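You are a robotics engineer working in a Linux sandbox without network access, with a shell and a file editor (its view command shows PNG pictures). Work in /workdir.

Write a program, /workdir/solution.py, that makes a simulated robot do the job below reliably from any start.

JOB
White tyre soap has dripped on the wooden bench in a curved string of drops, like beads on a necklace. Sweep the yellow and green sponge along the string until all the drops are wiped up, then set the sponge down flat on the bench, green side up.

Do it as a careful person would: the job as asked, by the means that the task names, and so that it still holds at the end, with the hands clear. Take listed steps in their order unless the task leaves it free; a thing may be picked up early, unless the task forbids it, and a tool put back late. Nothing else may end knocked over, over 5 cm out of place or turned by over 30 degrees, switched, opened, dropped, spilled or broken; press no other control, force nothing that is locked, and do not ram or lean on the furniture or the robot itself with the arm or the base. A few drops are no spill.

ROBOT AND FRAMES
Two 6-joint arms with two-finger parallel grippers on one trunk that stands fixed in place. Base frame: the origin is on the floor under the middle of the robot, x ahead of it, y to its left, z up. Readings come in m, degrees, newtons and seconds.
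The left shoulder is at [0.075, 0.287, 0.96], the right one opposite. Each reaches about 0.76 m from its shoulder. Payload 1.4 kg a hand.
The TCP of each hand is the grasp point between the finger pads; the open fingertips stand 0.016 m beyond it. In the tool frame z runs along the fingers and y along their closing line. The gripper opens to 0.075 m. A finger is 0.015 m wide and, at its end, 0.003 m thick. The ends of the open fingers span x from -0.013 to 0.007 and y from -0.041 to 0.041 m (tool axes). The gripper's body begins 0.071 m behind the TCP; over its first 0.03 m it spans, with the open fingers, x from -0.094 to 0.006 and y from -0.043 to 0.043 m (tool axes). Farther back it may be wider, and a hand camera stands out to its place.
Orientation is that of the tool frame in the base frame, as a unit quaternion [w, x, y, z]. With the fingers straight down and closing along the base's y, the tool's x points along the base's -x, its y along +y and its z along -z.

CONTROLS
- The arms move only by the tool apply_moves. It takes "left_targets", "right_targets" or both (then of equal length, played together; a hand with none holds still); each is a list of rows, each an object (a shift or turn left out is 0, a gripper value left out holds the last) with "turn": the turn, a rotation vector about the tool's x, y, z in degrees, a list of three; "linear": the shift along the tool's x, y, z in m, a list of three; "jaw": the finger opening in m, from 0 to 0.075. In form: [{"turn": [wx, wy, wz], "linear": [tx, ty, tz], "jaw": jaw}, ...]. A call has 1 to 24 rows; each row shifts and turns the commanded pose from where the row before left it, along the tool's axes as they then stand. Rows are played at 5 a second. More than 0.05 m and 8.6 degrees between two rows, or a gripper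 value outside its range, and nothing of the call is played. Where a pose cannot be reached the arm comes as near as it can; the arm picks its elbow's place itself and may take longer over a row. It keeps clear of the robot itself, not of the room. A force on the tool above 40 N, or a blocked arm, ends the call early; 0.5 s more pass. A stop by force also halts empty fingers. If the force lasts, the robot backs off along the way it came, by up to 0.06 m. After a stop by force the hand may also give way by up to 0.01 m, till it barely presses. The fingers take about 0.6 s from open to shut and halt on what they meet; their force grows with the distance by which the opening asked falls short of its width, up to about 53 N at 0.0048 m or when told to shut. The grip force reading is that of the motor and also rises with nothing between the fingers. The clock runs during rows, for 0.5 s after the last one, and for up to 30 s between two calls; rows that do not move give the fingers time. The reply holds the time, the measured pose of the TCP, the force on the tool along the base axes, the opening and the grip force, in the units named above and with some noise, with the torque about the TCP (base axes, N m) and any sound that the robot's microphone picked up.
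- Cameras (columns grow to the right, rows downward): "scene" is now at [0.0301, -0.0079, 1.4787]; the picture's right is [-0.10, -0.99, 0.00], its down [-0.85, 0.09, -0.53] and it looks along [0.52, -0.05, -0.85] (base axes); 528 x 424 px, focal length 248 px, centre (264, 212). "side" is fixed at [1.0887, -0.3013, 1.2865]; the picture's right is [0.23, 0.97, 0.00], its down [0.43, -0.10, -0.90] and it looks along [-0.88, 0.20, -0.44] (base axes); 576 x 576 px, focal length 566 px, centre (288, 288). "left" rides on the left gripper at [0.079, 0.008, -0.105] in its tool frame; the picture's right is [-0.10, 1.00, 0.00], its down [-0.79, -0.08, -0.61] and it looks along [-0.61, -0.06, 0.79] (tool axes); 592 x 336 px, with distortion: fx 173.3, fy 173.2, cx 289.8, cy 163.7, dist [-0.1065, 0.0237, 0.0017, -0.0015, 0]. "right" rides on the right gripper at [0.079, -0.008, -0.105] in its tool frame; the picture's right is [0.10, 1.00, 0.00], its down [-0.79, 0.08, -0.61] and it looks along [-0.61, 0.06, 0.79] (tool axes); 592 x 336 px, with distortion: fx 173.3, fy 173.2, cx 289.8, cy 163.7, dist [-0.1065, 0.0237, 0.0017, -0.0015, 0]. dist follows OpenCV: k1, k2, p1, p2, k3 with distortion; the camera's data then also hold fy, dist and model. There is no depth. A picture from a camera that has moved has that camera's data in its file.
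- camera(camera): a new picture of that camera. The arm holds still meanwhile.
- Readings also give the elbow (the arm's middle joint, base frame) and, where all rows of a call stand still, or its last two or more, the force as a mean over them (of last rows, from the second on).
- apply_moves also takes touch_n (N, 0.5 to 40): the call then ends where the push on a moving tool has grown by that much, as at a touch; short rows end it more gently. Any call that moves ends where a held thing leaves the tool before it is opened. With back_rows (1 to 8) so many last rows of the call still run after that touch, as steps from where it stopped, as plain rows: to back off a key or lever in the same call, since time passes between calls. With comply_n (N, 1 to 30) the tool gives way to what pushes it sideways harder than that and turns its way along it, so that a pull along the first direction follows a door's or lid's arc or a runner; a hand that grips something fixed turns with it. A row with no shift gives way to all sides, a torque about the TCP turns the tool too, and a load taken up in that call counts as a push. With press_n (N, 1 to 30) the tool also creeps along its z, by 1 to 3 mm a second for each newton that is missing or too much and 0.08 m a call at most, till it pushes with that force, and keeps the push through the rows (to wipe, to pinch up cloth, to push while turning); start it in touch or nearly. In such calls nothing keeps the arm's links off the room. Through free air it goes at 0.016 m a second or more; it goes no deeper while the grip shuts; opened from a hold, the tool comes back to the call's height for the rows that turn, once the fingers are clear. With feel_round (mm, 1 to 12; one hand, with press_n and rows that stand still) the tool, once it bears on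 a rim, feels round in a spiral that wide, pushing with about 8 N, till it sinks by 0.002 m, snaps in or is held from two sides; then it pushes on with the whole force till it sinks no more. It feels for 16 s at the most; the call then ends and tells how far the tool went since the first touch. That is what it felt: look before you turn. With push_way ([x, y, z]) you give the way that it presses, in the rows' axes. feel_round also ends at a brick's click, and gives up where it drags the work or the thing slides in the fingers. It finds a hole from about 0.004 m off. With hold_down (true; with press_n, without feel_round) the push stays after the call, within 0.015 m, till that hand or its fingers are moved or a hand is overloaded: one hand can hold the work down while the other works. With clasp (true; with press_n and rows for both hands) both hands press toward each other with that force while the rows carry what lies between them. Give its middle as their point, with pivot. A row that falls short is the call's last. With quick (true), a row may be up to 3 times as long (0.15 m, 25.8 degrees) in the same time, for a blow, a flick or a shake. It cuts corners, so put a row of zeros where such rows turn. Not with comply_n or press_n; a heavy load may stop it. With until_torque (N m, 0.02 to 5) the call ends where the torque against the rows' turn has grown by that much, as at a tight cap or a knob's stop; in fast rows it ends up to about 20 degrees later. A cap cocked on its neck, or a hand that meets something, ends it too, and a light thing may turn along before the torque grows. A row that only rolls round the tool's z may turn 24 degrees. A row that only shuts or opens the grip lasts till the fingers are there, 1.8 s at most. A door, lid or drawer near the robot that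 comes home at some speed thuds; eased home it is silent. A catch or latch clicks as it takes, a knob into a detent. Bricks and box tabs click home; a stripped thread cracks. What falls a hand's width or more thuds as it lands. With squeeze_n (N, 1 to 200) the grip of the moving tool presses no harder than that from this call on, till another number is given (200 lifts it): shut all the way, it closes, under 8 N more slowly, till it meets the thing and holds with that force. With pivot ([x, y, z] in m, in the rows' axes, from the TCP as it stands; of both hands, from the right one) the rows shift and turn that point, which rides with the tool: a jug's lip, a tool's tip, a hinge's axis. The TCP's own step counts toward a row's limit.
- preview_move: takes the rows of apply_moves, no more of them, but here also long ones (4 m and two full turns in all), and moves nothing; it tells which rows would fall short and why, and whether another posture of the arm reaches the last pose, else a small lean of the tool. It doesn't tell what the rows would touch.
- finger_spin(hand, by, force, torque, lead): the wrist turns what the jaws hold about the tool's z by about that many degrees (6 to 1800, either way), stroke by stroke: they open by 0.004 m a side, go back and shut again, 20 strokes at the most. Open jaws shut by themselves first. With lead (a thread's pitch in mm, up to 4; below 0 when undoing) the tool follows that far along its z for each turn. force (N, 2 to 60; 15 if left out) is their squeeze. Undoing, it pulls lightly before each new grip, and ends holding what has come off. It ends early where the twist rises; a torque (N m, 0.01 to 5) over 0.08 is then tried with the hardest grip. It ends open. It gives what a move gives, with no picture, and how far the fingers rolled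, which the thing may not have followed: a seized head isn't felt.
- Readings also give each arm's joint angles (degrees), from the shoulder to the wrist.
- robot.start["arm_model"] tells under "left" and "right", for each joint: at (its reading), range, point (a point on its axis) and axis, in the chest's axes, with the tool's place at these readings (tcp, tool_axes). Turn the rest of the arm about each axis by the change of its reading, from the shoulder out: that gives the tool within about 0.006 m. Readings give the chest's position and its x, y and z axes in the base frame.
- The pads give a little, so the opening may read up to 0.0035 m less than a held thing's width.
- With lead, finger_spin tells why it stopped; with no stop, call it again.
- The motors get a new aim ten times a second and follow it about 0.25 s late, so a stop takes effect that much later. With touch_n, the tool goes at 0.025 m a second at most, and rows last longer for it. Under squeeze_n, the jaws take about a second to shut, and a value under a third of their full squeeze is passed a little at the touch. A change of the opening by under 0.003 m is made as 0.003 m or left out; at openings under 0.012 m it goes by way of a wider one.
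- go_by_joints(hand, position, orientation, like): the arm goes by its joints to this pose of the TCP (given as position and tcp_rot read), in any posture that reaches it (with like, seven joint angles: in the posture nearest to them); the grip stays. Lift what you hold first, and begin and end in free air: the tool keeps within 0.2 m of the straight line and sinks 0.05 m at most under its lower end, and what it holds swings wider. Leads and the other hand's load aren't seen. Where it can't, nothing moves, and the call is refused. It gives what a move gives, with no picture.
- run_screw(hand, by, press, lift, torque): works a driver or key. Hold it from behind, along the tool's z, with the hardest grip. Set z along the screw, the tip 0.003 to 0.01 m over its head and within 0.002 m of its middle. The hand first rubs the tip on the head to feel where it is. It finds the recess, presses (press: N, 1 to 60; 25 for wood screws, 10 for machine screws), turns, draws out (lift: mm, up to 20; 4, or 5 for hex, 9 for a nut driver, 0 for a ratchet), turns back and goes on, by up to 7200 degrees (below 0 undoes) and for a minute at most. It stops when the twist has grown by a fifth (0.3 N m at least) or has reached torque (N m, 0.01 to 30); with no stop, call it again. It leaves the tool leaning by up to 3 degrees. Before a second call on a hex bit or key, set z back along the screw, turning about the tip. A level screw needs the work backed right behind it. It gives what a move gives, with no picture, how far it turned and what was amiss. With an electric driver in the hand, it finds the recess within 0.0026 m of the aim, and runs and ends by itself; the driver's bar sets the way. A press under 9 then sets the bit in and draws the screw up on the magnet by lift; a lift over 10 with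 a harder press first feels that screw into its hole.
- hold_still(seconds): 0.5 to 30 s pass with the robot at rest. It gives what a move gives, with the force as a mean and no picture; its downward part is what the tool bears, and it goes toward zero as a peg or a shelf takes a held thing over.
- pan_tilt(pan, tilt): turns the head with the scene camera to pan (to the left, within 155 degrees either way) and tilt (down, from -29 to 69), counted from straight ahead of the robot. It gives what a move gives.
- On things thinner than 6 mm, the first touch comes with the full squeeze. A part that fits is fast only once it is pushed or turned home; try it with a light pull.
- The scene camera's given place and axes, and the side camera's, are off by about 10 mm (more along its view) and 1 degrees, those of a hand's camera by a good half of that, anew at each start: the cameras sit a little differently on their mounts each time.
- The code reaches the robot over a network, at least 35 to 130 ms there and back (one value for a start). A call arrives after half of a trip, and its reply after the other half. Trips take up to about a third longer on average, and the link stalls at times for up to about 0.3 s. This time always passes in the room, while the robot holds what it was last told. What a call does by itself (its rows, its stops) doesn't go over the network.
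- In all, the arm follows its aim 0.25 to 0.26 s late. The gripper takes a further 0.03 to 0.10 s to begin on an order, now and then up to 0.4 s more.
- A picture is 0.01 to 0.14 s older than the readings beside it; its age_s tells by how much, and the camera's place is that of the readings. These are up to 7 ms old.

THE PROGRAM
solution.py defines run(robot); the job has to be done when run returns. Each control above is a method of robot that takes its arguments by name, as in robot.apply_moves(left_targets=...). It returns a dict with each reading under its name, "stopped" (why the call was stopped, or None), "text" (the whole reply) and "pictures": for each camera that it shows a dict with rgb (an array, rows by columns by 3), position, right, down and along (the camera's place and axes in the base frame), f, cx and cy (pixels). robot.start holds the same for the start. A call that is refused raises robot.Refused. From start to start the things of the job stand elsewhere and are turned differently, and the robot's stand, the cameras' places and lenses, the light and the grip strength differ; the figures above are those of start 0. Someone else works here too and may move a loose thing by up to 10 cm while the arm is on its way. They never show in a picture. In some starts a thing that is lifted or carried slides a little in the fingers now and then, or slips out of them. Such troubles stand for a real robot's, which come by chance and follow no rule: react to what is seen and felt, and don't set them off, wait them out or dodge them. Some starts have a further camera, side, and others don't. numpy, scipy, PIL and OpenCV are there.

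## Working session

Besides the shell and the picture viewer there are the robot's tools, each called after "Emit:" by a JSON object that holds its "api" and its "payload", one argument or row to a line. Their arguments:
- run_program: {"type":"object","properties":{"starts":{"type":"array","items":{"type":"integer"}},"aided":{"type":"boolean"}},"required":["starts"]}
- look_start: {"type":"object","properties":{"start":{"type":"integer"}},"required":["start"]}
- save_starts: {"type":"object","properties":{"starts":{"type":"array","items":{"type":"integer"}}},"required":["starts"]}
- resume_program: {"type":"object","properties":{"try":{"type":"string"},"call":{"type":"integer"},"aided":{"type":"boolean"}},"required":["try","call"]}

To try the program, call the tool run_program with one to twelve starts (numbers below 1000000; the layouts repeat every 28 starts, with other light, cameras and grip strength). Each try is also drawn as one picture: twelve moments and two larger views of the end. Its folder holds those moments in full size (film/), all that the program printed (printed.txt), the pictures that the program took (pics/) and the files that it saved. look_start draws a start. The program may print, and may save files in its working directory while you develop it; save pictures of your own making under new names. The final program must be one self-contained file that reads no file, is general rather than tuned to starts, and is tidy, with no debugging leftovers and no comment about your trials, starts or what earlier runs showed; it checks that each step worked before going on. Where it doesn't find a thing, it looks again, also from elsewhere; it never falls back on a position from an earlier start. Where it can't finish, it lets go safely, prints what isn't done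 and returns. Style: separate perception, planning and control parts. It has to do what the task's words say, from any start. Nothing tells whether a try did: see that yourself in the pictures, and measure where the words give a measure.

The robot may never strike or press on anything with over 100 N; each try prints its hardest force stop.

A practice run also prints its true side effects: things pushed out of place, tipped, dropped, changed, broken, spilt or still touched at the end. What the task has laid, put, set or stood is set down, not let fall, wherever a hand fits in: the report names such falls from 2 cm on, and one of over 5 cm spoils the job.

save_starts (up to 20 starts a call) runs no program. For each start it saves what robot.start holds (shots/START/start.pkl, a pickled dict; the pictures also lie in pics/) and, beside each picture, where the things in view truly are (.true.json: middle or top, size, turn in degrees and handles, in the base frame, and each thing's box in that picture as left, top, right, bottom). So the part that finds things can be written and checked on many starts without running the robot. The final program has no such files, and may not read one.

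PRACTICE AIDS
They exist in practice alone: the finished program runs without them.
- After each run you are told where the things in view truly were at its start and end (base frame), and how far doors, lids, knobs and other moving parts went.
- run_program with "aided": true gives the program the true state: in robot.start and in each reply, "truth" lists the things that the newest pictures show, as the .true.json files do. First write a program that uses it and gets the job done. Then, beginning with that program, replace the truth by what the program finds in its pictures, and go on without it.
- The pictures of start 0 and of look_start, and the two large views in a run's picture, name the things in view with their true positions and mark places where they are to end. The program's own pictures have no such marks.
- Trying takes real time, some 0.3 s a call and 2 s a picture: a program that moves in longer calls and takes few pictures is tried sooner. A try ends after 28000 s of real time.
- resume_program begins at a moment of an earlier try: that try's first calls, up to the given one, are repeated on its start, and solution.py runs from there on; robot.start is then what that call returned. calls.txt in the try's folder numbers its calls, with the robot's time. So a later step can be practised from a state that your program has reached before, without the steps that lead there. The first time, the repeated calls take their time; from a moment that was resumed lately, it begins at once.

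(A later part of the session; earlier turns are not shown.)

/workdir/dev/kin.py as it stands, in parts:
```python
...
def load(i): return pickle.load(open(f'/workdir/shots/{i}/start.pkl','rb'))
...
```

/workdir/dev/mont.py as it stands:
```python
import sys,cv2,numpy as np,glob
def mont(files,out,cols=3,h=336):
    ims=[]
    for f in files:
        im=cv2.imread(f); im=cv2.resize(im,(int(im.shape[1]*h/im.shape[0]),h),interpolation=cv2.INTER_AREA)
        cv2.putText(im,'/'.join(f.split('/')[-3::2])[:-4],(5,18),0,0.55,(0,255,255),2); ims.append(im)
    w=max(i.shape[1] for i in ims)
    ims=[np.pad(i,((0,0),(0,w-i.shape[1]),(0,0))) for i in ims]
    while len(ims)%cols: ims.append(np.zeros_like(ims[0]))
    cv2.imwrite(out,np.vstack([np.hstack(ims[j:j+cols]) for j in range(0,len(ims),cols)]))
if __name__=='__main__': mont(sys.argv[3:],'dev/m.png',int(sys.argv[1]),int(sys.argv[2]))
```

```bash
cd /workdir && head -50 runs/007_start10/trace.txt | cut -c1-220; ls runs/007_start10/pics | grep png | head -30
```

```text
[1] l n=15 t=3.6 p=[0.2804 0.4396 1.001 ] d=[ 0. -0.  1.] dr=[-0.1  0.4  0.2] F=[2.0, -1.7, 0.7] op=0.075 g=0.0 
[2] r n=4 t=5.0 p=[ 0.2806 -0.4434  1.    ] d=[ 1. -3.  0.] dr=[-0.3  0.6 -0.3] F=[4.4, -3.1, 3.6] op=0.075 g=0.0 
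  >> [4] find_sponge: Sponge([ 0.59   -0.2537  0.8002] yaw 68.5 tilt [0. 0.] mis 2.49)
  >> [4] string: 715 cells
  >> [4] film: 540 cells
  >> [4] grasp: Hold(right yaw 69 pitch 25 lean 0)
  >> [5] find_camera_shift: [-0.0003 -0.0015  0.0013]
[6] r n=14 t=10.3 p=[ 0.5475 -0.2698  0.9118] d=[ 1. -4.  3.] dr=[-0.6 -0.5 -0.6] F=[-7.7, 0.2, -1.8] op=0.075 g=0.0 
  >> [7] find_sponge: Sponge([ 0.5814 -0.2382  0.8142] yaw 69.5 tilt [-0.6  5.8] mis 0.45)
  >> [7] grasp: Hold(right yaw 69 pitch 15 lean 0)
[8] r n=5 t=12.3 p=[ 0.5799 -0.2459  0.8833] d=[ 1. -1.  4.] dr=[ 0.4 -0.4 -0.1] F=[-13.7, -1.7, -2.2] op=0.075 g=0.0 
  >> [9] find_sponge: Sponge([ 0.588  -0.2392  0.8156] yaw 69.7 tilt [-0.1  5.1] mis 0.38)
[10] r n=3 t=13.8 p=[ 0.5851 -0.247   0.8848] d=[ 0. -1.  5.] dr=[ 0.3 -0.5 -0.2] F=[-10.9, -1.3, -1.9] op=0.075 g=0.0 
  >> [11] find_sponge: Sponge([ 0.5917 -0.2415  0.8166] yaw 69.4 tilt [-0.2  5.1] mis 0.47)
[12] r n=2 t=15.0 p=[ 0.5898 -0.2491  0.8858] d=[ 1. -1.  5.] dr=[ 0.2 -0.7 -0.1] F=[-8.3, -0.7, -0.7] op=0.075 g=0.0 
  >> [13] find_sponge: Sponge([ 0.594  -0.244   0.8176] yaw 69.2 tilt [-0.3  5.2] mis 0.39)
[14] r n=7 t=17.2 p=[ 0.5886 -0.2479  0.8405] d=[-2.  2. -2.] dr=[-0.1  0.3  0.1] F=[6.5, 0.1, 0.8] op=0.075 g=0.0 
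  >> [15] lies_in_place: True
[16] r n=3 t=18.8 p=[ 0.5887 -0.2478  0.8414] d=[-1.  2. -1.] dr=[-0.   0.2  0.1] F=[6.0, 1.1, 1.3] op=0.0375 g=6.6 
  >> [17] handover: (Hold(right yaw -43 pitch 15 lean 0), [ 0.469  -0.0803  0.8176])
[18] r n=20 t=23.6 p=[ 0.4614 -0.0766  0.86  ] d=[-2. -1. -7.] dr=[-0.2  1.1  0. ] F=[-3.7, -2.1, -2.4] op=0.0373 g=5.9 
[19] r n=6 t=25.4 p=[ 0.4659 -0.0743  0.8437] d=[2. 1. 8.] dr=[ 0.7 -0.4 -0. ] F=[3.0, 1.5, 2.1] op=0.0373 g=6.4 
[20] r n=3 t=26.9 p=[ 0.4653 -0.0746  0.8422] d=[1. 1. 7.] dr=[ 0.7 -0.4 -0. ] F=[0.6, -0.2, 1.3] op=0.075 g=0.1 
[21] r n=4 t=28.3 p=[ 0.4622 -0.0765  0.8853] d=[ -2.  -1. -10.] dr=[-0.3  1.2  0.1] F=[-1.8, -2.3, -3.0] op=0.075 g=0.1 
  >> [22] find_sponge: Sponge([ 0.4713 -0.084   0.8367] yaw -37.4 tilt [-18.1  11. ] mis 0.51)
[23] r n=1 t=29.4 p=[ 0.4614 -0.0769  0.9018] d=[-2. -1. -9.] dr=[-0.4  1.1  0.1] F=[0.6, -1.2, -2.6] op=0.075 g=0.0 
[24] r n=19 t=33.8 p=[ 0.2819 -0.4389  0.9996] d=[ 2.  1. -0.] dr=[-0.1  0.8  0. ] F=[3.3, 0.3, 2.1] op=0.075 g=0.1 
  >> [26] find_sponge: None
  >> [27] find_camera_shift: [-0.002   0.0017 -0.0036]
  >> [27] find_sponge: None
  >> [28] find_sponge: None
  >> [30] find_sponge: None
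  >> [31] find_sponge: None
  >> [32] find_sponge: None
  >> [34] find_sponge: None
  >> [35] find_sponge: None
  >> [36] find_sponge: None
  >> [38] find_sponge: None
  >> [39] find_sponge: None
  >> [40] find_sponge: None
  >> [42] find_sponge: None
  >> [43] find_sponge: None
  >> [44] find_sponge: None
!! Setback: the sponge is not in sight.
  >> [46] find_sponge: None
  >> [47] find_sponge: None
  >> [48] find_sponge: None
  >> [50] find_sponge: None
  >> [51] find_sponge: None
  >> [52] find_sponge: None
000_left.png
000_right.png
000_scene.png
000_side.png
005_scene.png
006_right.png
008_right.png
011_right.png
013_right.png
015_right.png
017_right.png
020_right.png
026_right.png
031_scene.png
032_left.png
033_right.png
035_scene.png
036_left.png
037_right.png
039_scene.png
040_left.png
041_right.png
043_scene.png
044_left.png
045_right.png
047_scene.png
048_left.png
049_right.png
051_scene.png
052_left.png
```

View /workdir/runs/007_start10/film.png

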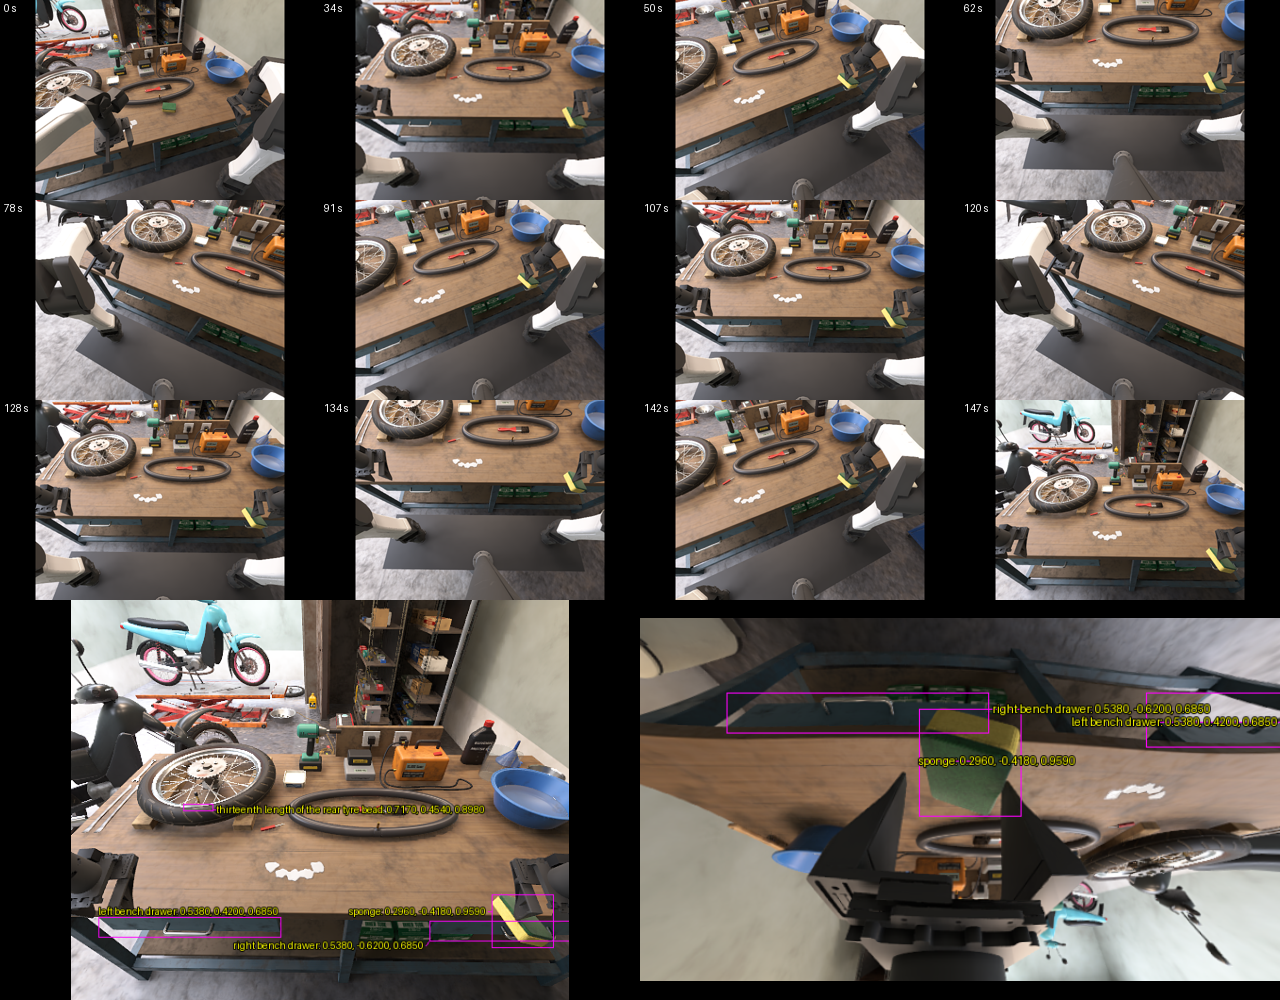

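```bash
cd /workdir && python3 dev/mont.py 3 400 runs/007_start10/pics/0{06,08,11,13,15,17,20,26,33}_right.png
```

```text
(no output)
```

View /workdir/dev/m.png

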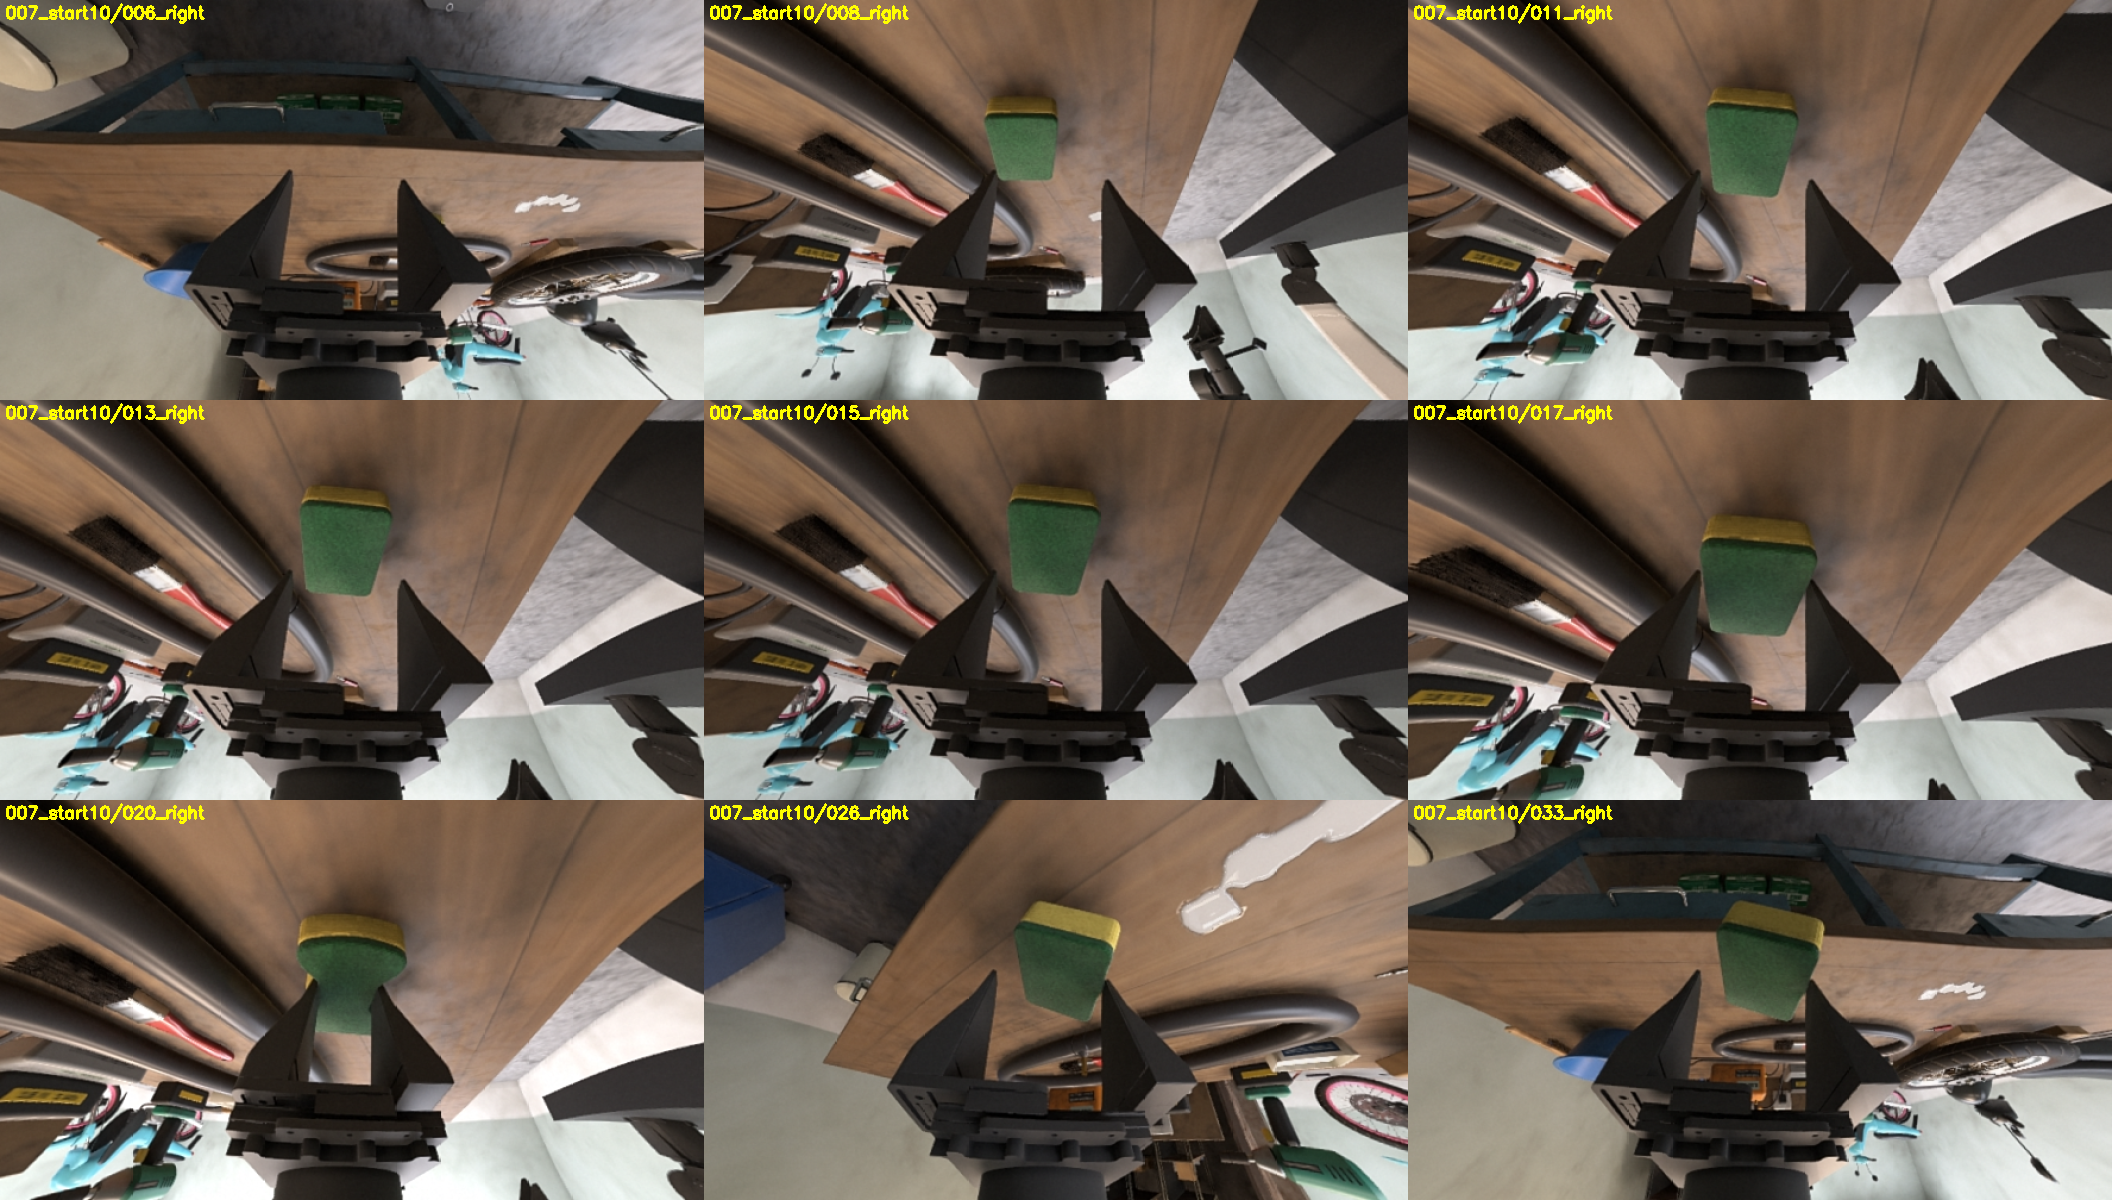

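```bash
cd /workdir && for s in 0 2 7 8; do echo == $s; cut -c1-200 runs/007_start$s/trace.txt | sed -n '3,100p' | grep -v "n=2[0-9] .*g=[4-9]" ; done
```

```text
== 0
  >> [4] find_sponge: Sponge([ 0.45   -0.173   0.8002] yaw -60.0 tilt [0. 0.] mis 1.82)
  >> [4] string: 686 cells
  >> [4] film: 516 cells
  >> [4] grasp: Hold(left yaw -60 pitch 35 lean 0)
  >> [5] find_camera_shift: [-0.0095  0.0071  0.0031]
[6] l n=24 t=12.2 p=[ 0.4181 -0.1277  0.9084] d=[-1.  4.  2.] dr=[ 0.2  0.2 -0.2] F=[-7.2, 7.9, -1.4] op=0.0749 g=0.0 
  >> [7] find_sponge: Sponge([ 0.4791 -0.155   0.8044] yaw -61.7 tilt [-3.2 -0.1] mis 0.42)
  >> [7] grasp: Hold(left yaw -62 pitch 40 lean 0)
[8] l n=6 t=14.3 p=[ 0.4711 -0.1431  0.8697] d=[-2.  1.  5.] dr=[ 0.2 -0.1  0.3] F=[1.8, -2.2, 1.5] op=0.0749 g=0.1 
  >> [9] find_sponge: Sponge([ 0.4837 -0.1525  0.8024] yaw -61.9 tilt [-2.9 -1. ] mis 0.50)
[10] l n=1 t=15.4 p=[ 0.4777 -0.1413  0.8672] d=[-1. -0.  4.] dr=[-0.2 -0.3  0.3] F=[-6.6, 5.5, -0.9] op=0.0749 g=0.0 
  >> [11] find_sponge: Sponge([ 0.483  -0.1517  0.802 ] yaw -61.5 tilt [-2.5 -0.6] mis 0.49)
[12] l n=7 t=17.6 p=[ 0.4783 -0.142   0.8334] d=[ 0. -2. 11.] dr=[-0.6 -0.5 -0.2] F=[0.4, -0.9, 2.5] op=0.0749 g=0.1 
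[13] l n=3 t=18.8 p=[ 0.477  -0.141   0.8239] d=[-1. -1.  9.] dr=[-0.4 -0.3 -0.1] F=[4.2, -3.3, 1.4] op=0.0749 g=0.0 
  >> [14] lies_in_place: True
[15] l n=3 t=20.8 p=[ 0.479  -0.1437  0.8261] d=[ 1. -4. 11.] dr=[-1.  -0.7 -0.3] F=[0.1, 0.8, 1.0] op=0.0361 g=7.8 stopped in row 3 (left hand): the held thing left the tool; the comman
[16] l n=3 t=22.0 p=[ 0.4789 -0.1437  0.826 ] d=[-0.  0. -0.] dr=[0. 0. 0.] F=[-0.7, -0.4, 1.2] op=0.0361 g=7.0 
[18] l n=12 t=25.2 p=[0.4771 0.0188 0.8406] d=[-0. -3. -7.] dr=[ 0.2  0.4 -0.5] F=[3.3, -3.3, -0.8] op=0.0359 g=6.6 
[20] l n=4 t=32.0 p=[0.4963 0.2886 0.8168] d=[ 13. -12.  13.] dr=[-1.9 -3.4 -1.2] F=[1.8, -3.2, 0.6] op=0.0361 g=7.6 
[22] l n=1 t=38.8 p=[0.4791 0.0366 0.8235] d=[14. 15. 19.] dr=[ 2.2 -4.2  2.2] F=[1.5, 0.5, 1.0] op=0.0361 g=7.0 stopped in row 1 (left hand): the held thing left the tool; the comman
[24] l n=3 t=45.5 p=[0.4853 0.2831 0.8155] d=[ 18. -17.  11.] dr=[-3.2 -3.3 -2. ] F=[3.6, -3.2, 3.0] op=0.0361 g=8.1 
[26] l n=2 t=51.9 p=[0.4558 0.0305 0.82  ] d=[12.  9. 16.] dr=[ 0.7 -2.7  1.2] F=[-2.8, 6.6, 5.2] op=0.0361 g=7.6 
[30] l n=2 t=66.0 p=[0.4977 0.0413 0.8198] d=[13. 20. 16.] dr=[ 3.2 -2.9  2.1] F=[-4.7, 7.4, 4.9] op=0.0361 g=7.4 
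[34] l n=1 t=79.8 p=[0.4812 0.0411 0.8196] d=[11. 20. 15.] dr=[ 2.8 -2.7  2.1] F=[-1.7, 5.9, 4.5] op=0.0361 g=7.7 
  >> [36] resting_place: (Hold(left yaw 14 pitch 40 lean 0), [0.498  0.4113 0.8019])
[37] l n=10 t=89.8 p=[0.4803 0.4106 0.8501] d=[-6.  2.  3.] dr=[ 1.1  1.5 -0.1] F=[-6.0, -3.0, 0.4] op=0.0359 g=6.5 
  >> [38] film: 0 cells
[39] l n=6 t=91.9 p=[0.4834 0.4122 0.824 ] d=[-2.  4.  9.] dr=[1.2 1.  0. ] F=[0.1, -0.5, 2.6] op=0.0359 g=6.6 
[40] l n=3 t=93.5 p=[0.4836 0.4125 0.8229] d=[-2.  4.  8.] dr=[1.2 0.9 0. ] F=[-0.3, -1.0, 1.8] op=0.0749 g=0.1 
[41] l n=4 t=95.0 p=[0.4797 0.4112 0.871 ] d=[-6.  3. -4.] dr=[ 1.1  2.  -0.1] F=[-0.9, -0.1, -5.0] op=0.0749 g=0.0 
  >> [42] find_sponge: Sponge([0.4986 0.4173 0.7951] yaw 13.0 tilt [-0.8 -4.2] mis 0.48)
[43] l n=2 t=96.2 p=[0.4815 0.4108 0.9012] d=[-4.  3. -4.] dr=[ 1.1  1.9 -0.1] F=[-1.3, -0.2, -2.7] op=0.0749 g=0.0 
[44] l n=10 t=98.8 p=[0.2818 0.44   1.0039] d=[2. 0. 4.] dr=[1.1 1.8 0.2] F=[-0.1, -0.9, -3.1] op=0.0749 g=0.0 
  >> [46] find_sponge: Sponge([0.4774 0.4018 0.8   ] yaw 14.4 tilt [-0.  0.] mis 0.86)
  >> [46] film: 0 cells
!! Done: the drops are wiped up, and the sponge lies flat, green side up.
== 2
  >> [4] find_sponge: Sponge([ 0.4917 -0.0771  0.8001] yaw 82.5 tilt [0. 0.] mis 1.58)
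  >> [4] string: 1138 cells
  >> [4] film: 520 cells
  >> [4] grasp: Hold(right yaw 83 pitch 35 lean 0)
  >> [5] find_camera_shift: [ 0.0167 -0.0049 -0.013 ]
[6] r n=16 t=12.1 p=[ 0.45   -0.1104  0.9074] d=[-5. -3.  1.] dr=[-0.6  0.1 -0.5] F=[-6.3, -2.4, -1.4] op=0.075 g=0.0 
  >> [7] find_sponge: Sponge([ 0.4963 -0.0728  0.8056] yaw 81.5 tilt [-2.9 -0.1] mis 0.45)
  >> [7] grasp: Hold(right yaw 81 pitch 30 lean 0)
[8] r n=6 t=14.2 p=[ 0.495  -0.0846  0.8712] d=[ 0. -1.  3.] dr=[ 0.5 -0.4  0.2] F=[-10.4, -3.8, -0.6] op=0.075 g=0.1 
  >> [9] find_sponge: Sponge([ 0.498  -0.0746  0.8072] yaw 80.7 tilt [-2.  -0.4] mis 0.33)
[10] r n=7 t=16.3 p=[ 0.4978 -0.0839  0.8371] d=[2. 1. 8.] dr=[ 0.6 -0.9  0.4] F=[-0.5, -0.3, 1.8] op=0.075 g=0.0 
[11] r n=2 t=17.3 p=[ 0.4972 -0.0842  0.8314] d=[1. 1. 7.] dr=[ 0.6 -0.9  0.4] F=[-0.4, -0.4, 1.1] op=0.075 g=0.1 
  >> [12] lies_in_place: True
[13] r n=3 t=19.0 p=[ 0.4981 -0.084   0.8315] d=[2. 1. 7.] dr=[ 0.7 -0.9  0.1] F=[-2.2, -1.3, 2.6] op=0.0372 g=7.3 
[15] r n=19 t=23.6 p=[0.4438 0.1565 0.8582] d=[-0.  1.  4.] dr=[ 0.3 -0.4  0.5] F=[6.0, 7.9, 0.8] op=0.037 g=6.5 
[17] r n=11 t=31.7 p=[ 0.5073 -0.1124  0.8285] d=[12. 21. 17.] dr=[ 3.7 -3.2  1.4] F=[3.6, 4.8, 3.0] op=0.0372 g=7.8 
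[19] r n=9 t=39.4 p=[0.4575 0.1627 0.8314] d=[16. -6. 20.] dr=[ 0.5 -3.1 -0.9] F=[-5.4, -9.1, 2.7] op=0.0372 g=7.1 
[21] r n=8 t=46.9 p=[ 0.4762 -0.1183  0.8285] d=[12. 20. 17.] dr=[ 3.8 -3.3  1.3] F=[2.7, 2.9, 2.7] op=0.0372 g=7.4 
[23] r n=9 t=54.6 p=[0.4482 0.1675 0.8309] d=[13. -8. 19.] dr=[-0.1 -2.8 -0.9] F=[-5.9, -10.4, 1.7] op=0.0372 g=7.3 
[25] r n=9 t=62.3 p=[ 0.4945 -0.114   0.8282] d=[12. 21. 17.] dr=[ 3.9 -3.2  1.3] F=[3.2, 4.8, 3.5] op=0.0372 g=7.9 
[27] r n=9 t=70.2 p=[0.4725 0.1523 0.8301] d=[ 22. -10.  19.] dr=[ 0.1 -3.9 -1.6] F=[4.9, 0.6, 2.6] op=0.0372 g=7.6 
[29] r n=9 t=77.9 p=[ 0.5024 -0.1146  0.8284] d=[12. 20. 17.] dr=[ 3.7 -3.3  1.4] F=[3.4, 4.8, 3.3] op=0.0372 g=7.0 
[31] r n=8 t=85.4 p=[0.4586 0.1613 0.8314] d=[16. -7. 20.] dr=[ 0.3 -3.1 -1.1] F=[-3.2, -7.7, 2.7] op=0.0372 g=7.0 
[33] r n=8 t=92.9 p=[ 0.4931 -0.1153  0.8288] d=[13. 20. 17.] dr=[ 3.9 -3.4  1.4] F=[4.5, 4.8, 1.7] op=0.0372 g=7.4 
  >> [33] resting_place: (Hold(right yaw 8 pitch 30 lean 0), [ 0.5013 -0.2375  0.8071])
[34] r n=10 t=95.5 p=[ 0.4877 -0.238   0.851 ] d=[-3.  1. -3.] dr=[0.1 0.7 0.8] F=[6.5, 1.4, -0.8] op=0.037 g=6.5 
  >> [35] film: 0 cells
[36] r n=6 t=97.5 p=[ 0.4922 -0.2376  0.8324] d=[ 1.  1. 10.] dr=[ 0.3 -1.   0.8] F=[-0.5, 0.7, 3.3] op=0.0372 g=6.6 
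[37] r n=3 t=98.8 p=[ 0.4909 -0.2386  0.8269] d=[0. 0. 4.] dr=[ 0.  -0.5  0.3] F=[-0.7, 0.4, 1.5] op=0.075 g=0.0 
[38] r n=4 t=100.2 p=[ 0.4875 -0.2393  0.875 ] d=[-3. -0. -7.] dr=[-0.2  0.8  0.3] F=[-0.6, -0.1, -2.0] op=0.075 g=0.0 
  >> [39] find_sponge: Sponge([ 0.5007 -0.2376  0.8063] yaw 8.2 tilt [-2.7  0.3] mis 0.28)
[40] r n=2 t=101.3 p=[ 0.4891 -0.2394  0.9057] d=[-2. -0. -7.] dr=[-0.2  0.7  0.3] F=[-1.1, 0.3, -2.4] op=0.075 g=0.0 
[41] r n=13 t=104.4 p=[ 0.2812 -0.4428  1.0003] d=[ 1. -3.  0.] dr=[-0.5 -0.1 -0.1] F=[3.5, -1.4, 1.2] op=0.075 g=0.0 
  >> [43] find_sponge: Sponge([ 0.4997 -0.2436  0.8001] yaw 7.4 tilt [0. 0.] mis 2.01)
  >> [43] film: 0 cells
!! Done: the drops are wiped up, and the sponge lies flat, green side up.
== 7
  >> [3] string: 799 cells
  >> [3] film: 606 cells
  >> [3] grasp: Hold(left yaw -58 pitch 40 lean 0)
  >> [4] find_camera_shift: [-0.0105  0.001   0.01  ]
[5] l n=22 t=10.1 p=[ 0.532  -0.0346  0.9069] d=[-2.  2.  1.] dr=[ 0.2 -0.   0.1] F=[-8.7, 6.3, -1.4] op=0.075 g=0.0 
  >> [6] find_sponge: Sponge([ 0.5561 -0.0792  0.816 ] yaw -58.7 tilt [2.8 2.8] mis 0.51)
  >> [6] grasp: Hold(left yaw -59 pitch 35 lean 0)
[7] l n=6 t=12.1 p=[ 0.5518 -0.0674  0.8824] d=[2. 2. 5.] dr=[-0.6 -0.6 -0.3] F=[-9.0, 5.6, -1.0] op=0.075 g=0.1 
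  >> [8] find_sponge: Sponge([ 0.5587 -0.0807  0.8157] yaw -58.6 tilt [3.3 3.2] mis 0.43)
[9] l n=7 t=14.3 p=[ 0.5521 -0.0718  0.8431] d=[1. 0. 6.] dr=[-0.4 -0.3 -0.3] F=[-2.9, 2.4, 1.2] op=0.075 g=0.1 
[10] l n=2 t=15.2 p=[ 0.5528 -0.0722  0.8425] d=[ 2. -0. 10.] dr=[-0.6 -0.5 -0.1] F=[1.0, 0.0, 2.4] op=0.075 g=0.1 
[11] l n=2 t=16.2 p=[ 0.5532 -0.0724  0.8396] d=[ 3. -0. 10.] dr=[-0.6 -0.5 -0.1] F=[0.1, -0.4, 1.9] op=0.075 g=0.1 
[12] l n=1 t=17.0 p=[ 0.5527 -0.0719  0.8364] d=[2. 0. 9.] dr=[-0.6 -0.4 -0.1] F=[-3.6, 2.3, 1.8] op=0.075 g=0.1 
  >> [13] lies_in_place: True
[14] l n=3 t=18.7 p=[ 0.5551 -0.073   0.8407] d=[ 4. -1. 13.] dr=[-1.1 -1.  -0.1] F=[0.5, 0.1, 1.4] op=0.0355 g=7.9 stopped in row 2 (left hand): the held thing left the tool; the comman
[15] l n=3 t=19.9 p=[ 0.5551 -0.073   0.8406] d=[ 0.  0. -0.] dr=[0. 0. 0.] F=[0.0, 0.0, 0.8] op=0.0355 g=7.3 
[17] l n=10 t=22.6 p=[ 0.5375 -0.0785  0.863 ] d=[0. 1. 1.] dr=[-0.2  0.3 -0.4] F=[-8.7, 8.1, -1.3] op=0.0352 g=6.8 
[19] l n=14 t=31.3 p=[0.5384 0.2262 0.8355] d=[ 17. -19.  17.] dr=[-3.1 -4.2 -1.9] F=[1.2, -3.4, 1.9] op=0.0355 g=8.1 
[21] l n=11 t=39.5 p=[ 0.5357 -0.0721  0.836 ] d=[11. 10. 17.] dr=[ 0.7 -2.4  1.2] F=[-6.1, 8.2, 3.0] op=0.0355 g=7.7 
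[23] l n=10 t=47.4 p=[0.5124 0.2251 0.8354] d=[ 18. -20.  16.] dr=[-3.4 -4.3 -2.1] F=[1.9, -3.2, 3.2] op=0.0355 g=7.7 
[25] l n=9 t=55.1 p=[ 0.5181 -0.0727  0.8353] d=[11.  9. 16.] dr=[ 0.7 -2.5  1.2] F=[-8.0, 11.1, 3.4] op=0.0355 g=7.6 
[27] l n=12 t=63.5 p=[0.5276 0.2257 0.8356] d=[ 17. -19.  17.] dr=[-3.2 -4.3 -1.9] F=[5.4, -4.1, 3.3] op=0.0355 g=7.6 
[29] l n=11 t=71.6 p=[ 0.5517 -0.0718  0.8365] d=[12. 10. 18.] dr=[ 0.4 -2.7  1.2] F=[-9.5, 11.1, 3.6] op=0.0355 g=7.5 
[31] l n=12 t=80.0 p=[0.5429 0.2249 0.8356] d=[ 17. -20.  17.] dr=[-3.2 -4.2 -2. ] F=[4.3, -4.7, 2.7] op=0.0355 g=7.9 
[33] l n=11 t=88.1 p=[ 0.5355 -0.0721  0.8361] d=[11. 10. 17.] dr=[ 0.7 -2.4  1.2] F=[-7.0, 9.2, 3.2] op=0.0355 g=7.5 
[35] l n=10 t=96.0 p=[0.5283 0.2264 0.8357] d=[ 18. -19.  17.] dr=[-3.2 -4.3 -1.9] F=[1.1, -4.4, 2.7] op=0.0355 g=7.2 
  >> [35] resting_place: (Hold(left yaw 6 pitch 35 lean 0), [0.541  0.3504 0.8155])
[36] l n=10 t=98.6 p=[0.5287 0.3478 0.863 ] d=[-1. -1.  1.] dr=[ 0.3 -0.2 -0.1] F=[-4.9, -0.6, -2.1] op=0.0352 g=7.4 
  >> [37] film: 0 cells
[38] l n=6 t=100.6 p=[0.5322 0.3491 0.8389] d=[ 3. -0.  9.] dr=[ 0.2 -0.5 -0. ] F=[-1.3, -0.2, 6.0] op=0.0355 g=7.8 
[39] l n=3 t=102.0 p=[0.5322 0.3487 0.8366] d=[ 3. -1.  7.] dr=[ 0.3 -0.6 -0.1] F=[0.3, -0.8, 2.9] op=0.075 g=0.1 
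[40] l n=4 t=103.3 p=[0.528  0.3482 0.88  ] d=[ -1.  -1. -10.] dr=[ 0.1  1.  -0.1] F=[-0.9, -0.3, -3.1] op=0.075 g=0.2 
  >> [41] find_sponge: Sponge([0.5439 0.3495 0.8145] yaw 5.9 tilt [0.2 4.1] mis 0.33)
[42] l n=2 t=104.5 p=[0.5295 0.3484 0.9099] d=[  0.  -1. -10.] dr=[ 0.1  1.  -0.1] F=[-1.1, 0.3, -3.7] op=0.075 g=0.0 
[43] l n=12 t=107.4 p=[0.2822 0.4423 1.0008] d=[2. 2. 1.] dr=[ 0.2  0.2 -0.2] F=[1.6, -1.1, 0.0] op=0.075 g=0.0 
  >> [45] find_sponge: Sponge([0.5608 0.3627 0.8001] yaw 4.2 tilt [-0.  0.] mis 1.90)
  >> [45] film: 0 cells
!! Done: the drops are wiped up, and the sponge lies flat, green side up.
== 8
  >> [4] find_sponge: Sponge([ 0.5615 -0.0122  0.8   ] yaw 7.7 tilt [0. 0.] mis 1.07)
  >> [4] string: 1001 cells
  >> [4] film: 516 cells
  >> [4] grasp: Hold(left yaw 8 pitch 35 lean 0)
  >> [5] find_camera_shift: [-0.0024  0.0022  0.0003]
[6] l n=21 t=13.4 p=[0.5145 0.009  0.9083] d=[-1.  2.  2.] dr=[-0.3  0.4 -0.4] F=[-6.6, 5.2, -1.1] op=0.0752 g=0.1 
  >> [7] find_sponge: Sponge([ 0.5662 -0.0166  0.8103] yaw 10.7 tilt [2.  3.2] mis 0.45)
  >> [7] grasp: Hold(left yaw 11 pitch 35 lean 0)
[8] l n=5 t=15.3 p=[ 0.5536 -0.0178  0.8764] d=[-1.  1.  5.] dr=[-0.2 -0.1 -0.3] F=[-8.9, 9.5, -1.5] op=0.0752 g=0.1 
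  >> [9] find_sponge: Sponge([ 0.5668 -0.0207  0.811 ] yaw 10.0 tilt [1.7 2.5] mis 0.35)
[10] l n=2 t=16.5 p=[ 0.5572 -0.0211  0.8786] d=[2. 2. 6.] dr=[-0.5 -0.8  0.3] F=[-6.6, 5.1, -0.1] op=0.0752 g=0.0 
  >> [11] find_sponge: Sponge([ 0.5665 -0.0215  0.8113] yaw 9.6 tilt [1.7 2.8] mis 0.38)
[12] l n=7 t=18.7 p=[ 0.5576 -0.0248  0.8428] d=[ 2.  1. 10.] dr=[-0.6 -0.5  0.3] F=[-0.1, 1.0, 1.1] op=0.0752 g=0.2 
[13] l n=3 t=19.9 p=[ 0.5573 -0.0247  0.8354] d=[ 2.  1. 10.] dr=[-0.6 -0.5  0.3] F=[0.9, 0.4, 1.5] op=0.0752 g=0.0 
[14] l n=1 t=20.7 p=[ 0.5571 -0.0243  0.8328] d=[2. 1. 9.] dr=[-0.5 -0.4  0.4] F=[-3.5, 2.0, 0.9] op=0.0752 g=0.0 
  >> [15] lies_in_place: True
[16] l n=3 t=22.5 p=[ 0.559  -0.0251  0.8336] d=[ 4.  0. 10.] dr=[-0.6 -0.8  0.2] F=[-1.4, 2.2, 2.0] op=0.0372 g=7.4 
[18] l n=5 t=24.2 p=[ 0.5338 -0.0657  0.862 ] d=[2. 0. 4.] dr=[-0.6 -0.  -0.3] F=[-4.6, 4.8, -0.1] op=0.0372 g=6.5 
[20] l n=13 t=32.9 p=[0.5291 0.2143 0.8309] d=[ 19. -19.  16.] dr=[-3.  -4.  -1.3] F=[3.9, -3.2, 2.7] op=0.0372 g=7.8 
[22] l n=13 t=41.5 p=[ 0.5416 -0.0669  0.834 ] d=[12. 11. 19.] dr=[ 0.8 -2.1  1. ] F=[-6.0, 7.8, 4.0] op=0.0372 g=7.6 
[24] l n=11 t=49.7 p=[0.5004 0.2101 0.8309] d=[ 19. -19.  16.] dr=[-3.1 -4.3 -1.2] F=[6.0, -4.4, 1.5] op=0.0372 g=7.4 
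[26] l n=10 t=57.7 p=[ 0.5277 -0.0719  0.8334] d=[11. 11. 19.] dr=[ 1.  -1.9  1. ] F=[-6.3, 10.1, 2.0] op=0.0372 g=7.6 
[28] l n=14 t=66.6 p=[0.517  0.2127 0.8312] d=[ 19. -19.  17.] dr=[-3.  -4.3 -1.2] F=[3.7, -4.7, 1.5] op=0.0372 g=7.7 
[30] l n=10 t=74.6 p=[ 0.5519 -0.0612  0.8348] d=[13.  9. 20.] dr=[ 0.4 -2.4  1.1] F=[-5.4, 9.1, 2.3] op=0.0372 g=7.8 
[32] l n=10 t=82.6 p=[0.5308 0.2149 0.8305] d=[ 18. -19.  16.] dr=[-3.1 -4.3 -1.3] F=[4.5, -4.5, 2.5] op=0.0372 g=7.7 
[34] l n=13 t=91.5 p=[ 0.5414 -0.0666  0.8342] d=[11. 11. 20.] dr=[ 0.8 -2.   1. ] F=[-9.5, 11.6, 3.3] op=0.0372 g=7.8 
[36] l n=12 t=99.9 p=[0.5161 0.2125 0.8309] d=[ 18. -19.  16.] dr=[-3.1 -4.3 -1.3] F=[3.4, -2.9, 2.0] op=0.0372 g=7.9 
  >> [36] resting_place: (Hold(left yaw 6 pitch 35 lean 0), [0.53   0.3507 0.8113])
[37] l n=10 t=102.5 p=[0.516  0.3473 0.8559] d=[-2. -2. -2.] dr=[0.1 0.2 0.3] F=[-2.4, -1.9, -0.1] op=0.0372 g=7.1 
  >> [38] film: 0 cells
[39] l n=6 t=104.6 p=[0.5216 0.3484 0.8337] d=[ 3. -1.  8.] dr=[ 0.2 -0.9  0.2] F=[-3.0, -1.2, 4.6] op=0.0372 g=7.5 
[40] l n=3 t=106.4 p=[0.5217 0.3478 0.8345] d=[ 3. -2.  9.] dr=[ 0.2 -0.9  0.2] F=[0.6, 0.4, 0.0] op=0.0752 g=0.0 
[41] l n=4 t=107.8 p=[0.5149 0.3475 0.8778] d=[-4. -2. -8.] dr=[-0.2  0.9  0.2] F=[-0.1, -0.9, -2.3] op=0.0752 g=0.0 
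  >> [42] find_sponge: Sponge([0.5321 0.3497 0.8082] yaw 6.3 tilt [-0.1  0.5] mis 0.41)
[43] l n=2 t=109.0 p=[0.5171 0.3483 0.9085] d=[-1. -1. -7.] dr=[-0.2  0.9  0.2] F=[-2.6, -0.9, -3.0] op=0.0752 g=0.1 
[44] l n=11 t=111.8 p=[0.2829 0.4411 1.    ] d=[3. 1. 0.] dr=[0.1 0.1 0.3] F=[4.2, 0.7, 2.0] op=0.0752 g=0.0 
  >> [46] find_sponge: Sponge([0.5299 0.3526 0.8   ] yaw 2.8 tilt [-0.  0.] mis 1.39)
  >> [46] film: 0 cells
!! Done: the drops are wiped up, and the sponge lies flat, green side up.
```

```bash
cd /workdir && cat > dev/grips.py <<'E'
import sys,pickle,cv2,numpy as np
ims=[]
for run in sys.argv[1:]:
    L=pickle.load(open(run+'/log.pkl','rb'))
    for i,(n,k,o) in enumerate(L):
        if n!='apply_moves': continue
        side='left' if 'left_targets' in k else 'right'
        j=k[side+'_targets'][0].get('jaw')
        if j is None or (L[i-1][0]=='apply_moves' and L[i-1][1].get(side+'_targets',[{}])[0].get('jaw')==j): continue
        def pic(rng):
            for m in rng:
                if L[m][0]=='camera' and L[m][1]['camera']==side:
                    im=L[m][2]['pictures'][side]['rgb'][50:230,200:390,::-1].copy()
                    im=cv2.resize(im,None,fx=1.25,fy=1.25,interpolation=cv2.INTER_CUBIC)
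                    cv2.putText(im,f"{run.split('start')[-1]}/{m} {side[0]} g={L[m][2].get(side+'_grip_force','')}",(3,14),0,0.45,(0,255,255),1); return [im]
            return []
        if j<0.06: ims+=pic(range(i,0,-1))
        ims+=pic(range(i,len(L)))
C=9
while len(ims)%C: ims.append(np.zeros_like(ims[0]))
cv2.imwrite('dev/m.png',np.vstack([np.hstack(ims[j:j+C]) for j in range(0,len(ims),C)]))
E
python3 dev/grips.py runs/007_start*
```

```text
(no output)
```

View /workdir/dev/m.png

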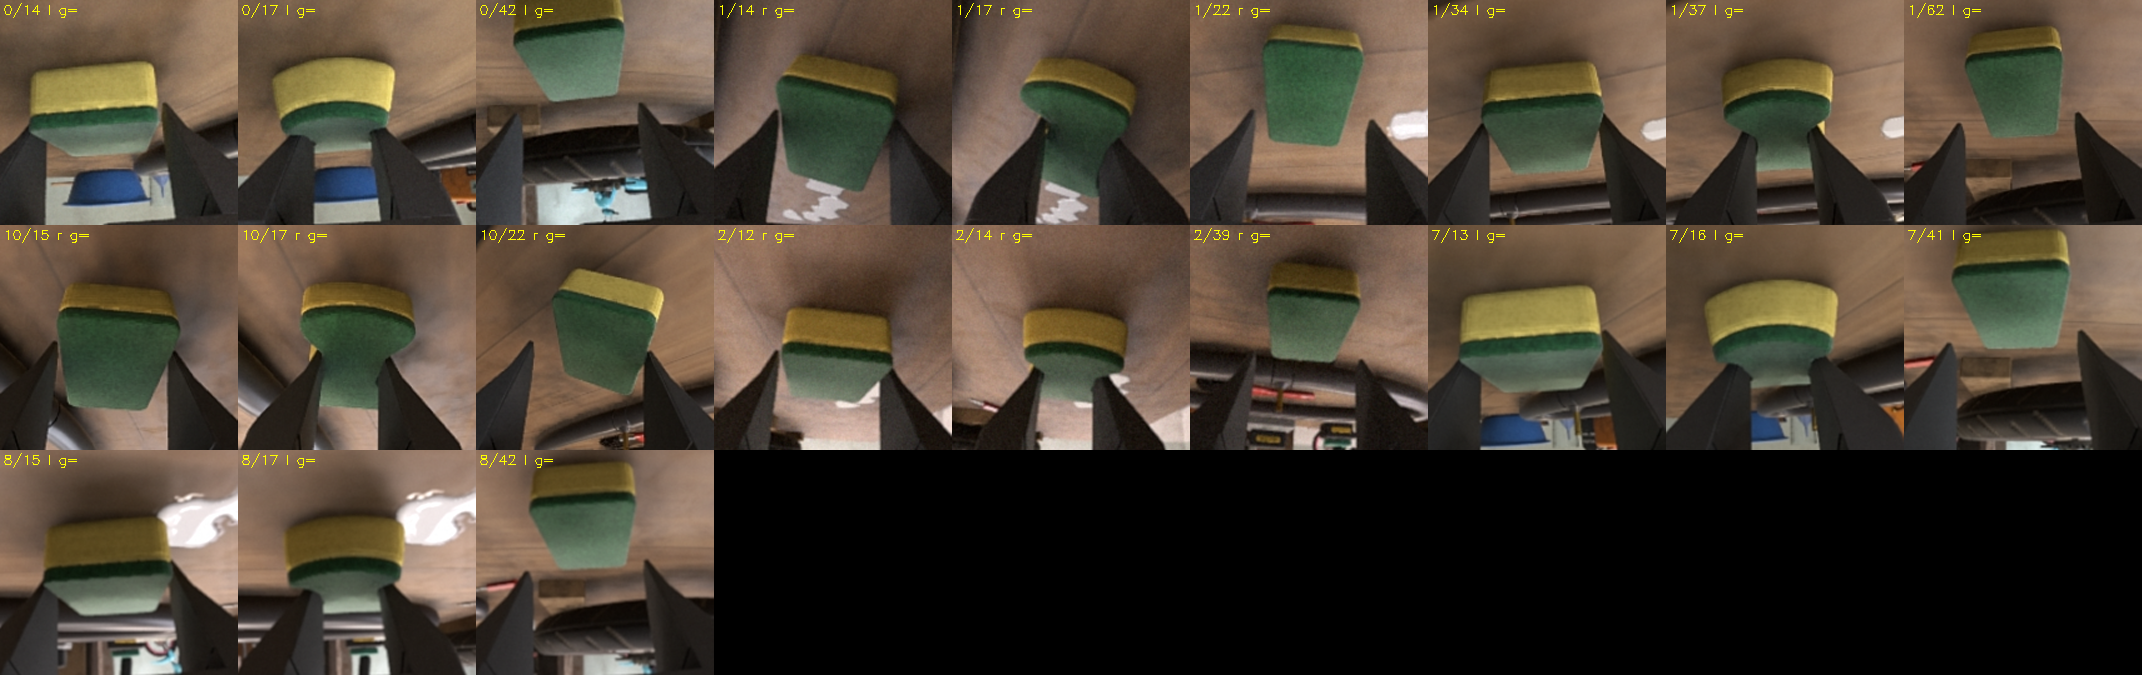

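```bash
cd /workdir && python3 - <<'E'
import cv2,numpy as np
d='runs/007_start10/pics/'
a=cv2.resize(cv2.imread(d+'033_right.png')[70:210,230:390],None,fx=5,fy=5,interpolation=cv2.INTER_CUBIC)
b=cv2.resize(cv2.imread(d+'020_right.png')[70:210,230:390],None,fx=5,fy=5,interpolation=cv2.INTER_CUBIC)
c=cv2.resize(cv2.imread(d+'039_scene.png')[130:200,330:410],None,fx=10,fy=10,interpolation=cv2.INTER_CUBIC)
e=cv2.resize(cv2.imread(d+'031_scene.png')[205:275,430:510],None,fx=10,fy=10,interpolation=cv2.INTER_CUBIC)
g=lambda x:(255*(x/255.)**0.6).astype(np.uint8)
cv2.imwrite('dev/m.png',g(np.vstack([np.hstack([a,b]),np.hstack([c,e])])))
E
head -30 runs/007_start10/calls.txt | cut -c1-200; ls runs/007_start10/film
```

```text
1 3.6 s apply_moves
2 5.0 s apply_moves
3 6.3 s pan_tilt
4 6.4 s camera
5 6.8 s camera
6 10.3 s apply_moves
7 10.4 s camera
8 12.3 s apply_moves
9 12.5 s camera
10 13.8 s apply_moves
11 13.9 s camera
12 15.0 s apply_moves
13 15.1 s camera
14 17.2 s apply_moves
15 17.3 s camera
16 18.8 s apply_moves
17 18.9 s camera
18 23.6 s apply_moves
19 25.4 s apply_moves
20 26.9 s apply_moves
21 28.3 s apply_moves
22 28.4 s camera
23 29.4 s apply_moves
24 33.8 s apply_moves
25 34.9 s pan_tilt
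26 35.0 s camera
27 35.2 s camera
28 35.4 s camera
29 37.0 s pan_tilt
30 37.0 s camera
00_0s.png
01_34s.png
02_50s.png
03_62s.png
04_78s.png
05_91s.png
06_107s.png
07_120s.png
08_128s.png
09_134s.png
10_142s.png
11_147s.png
```

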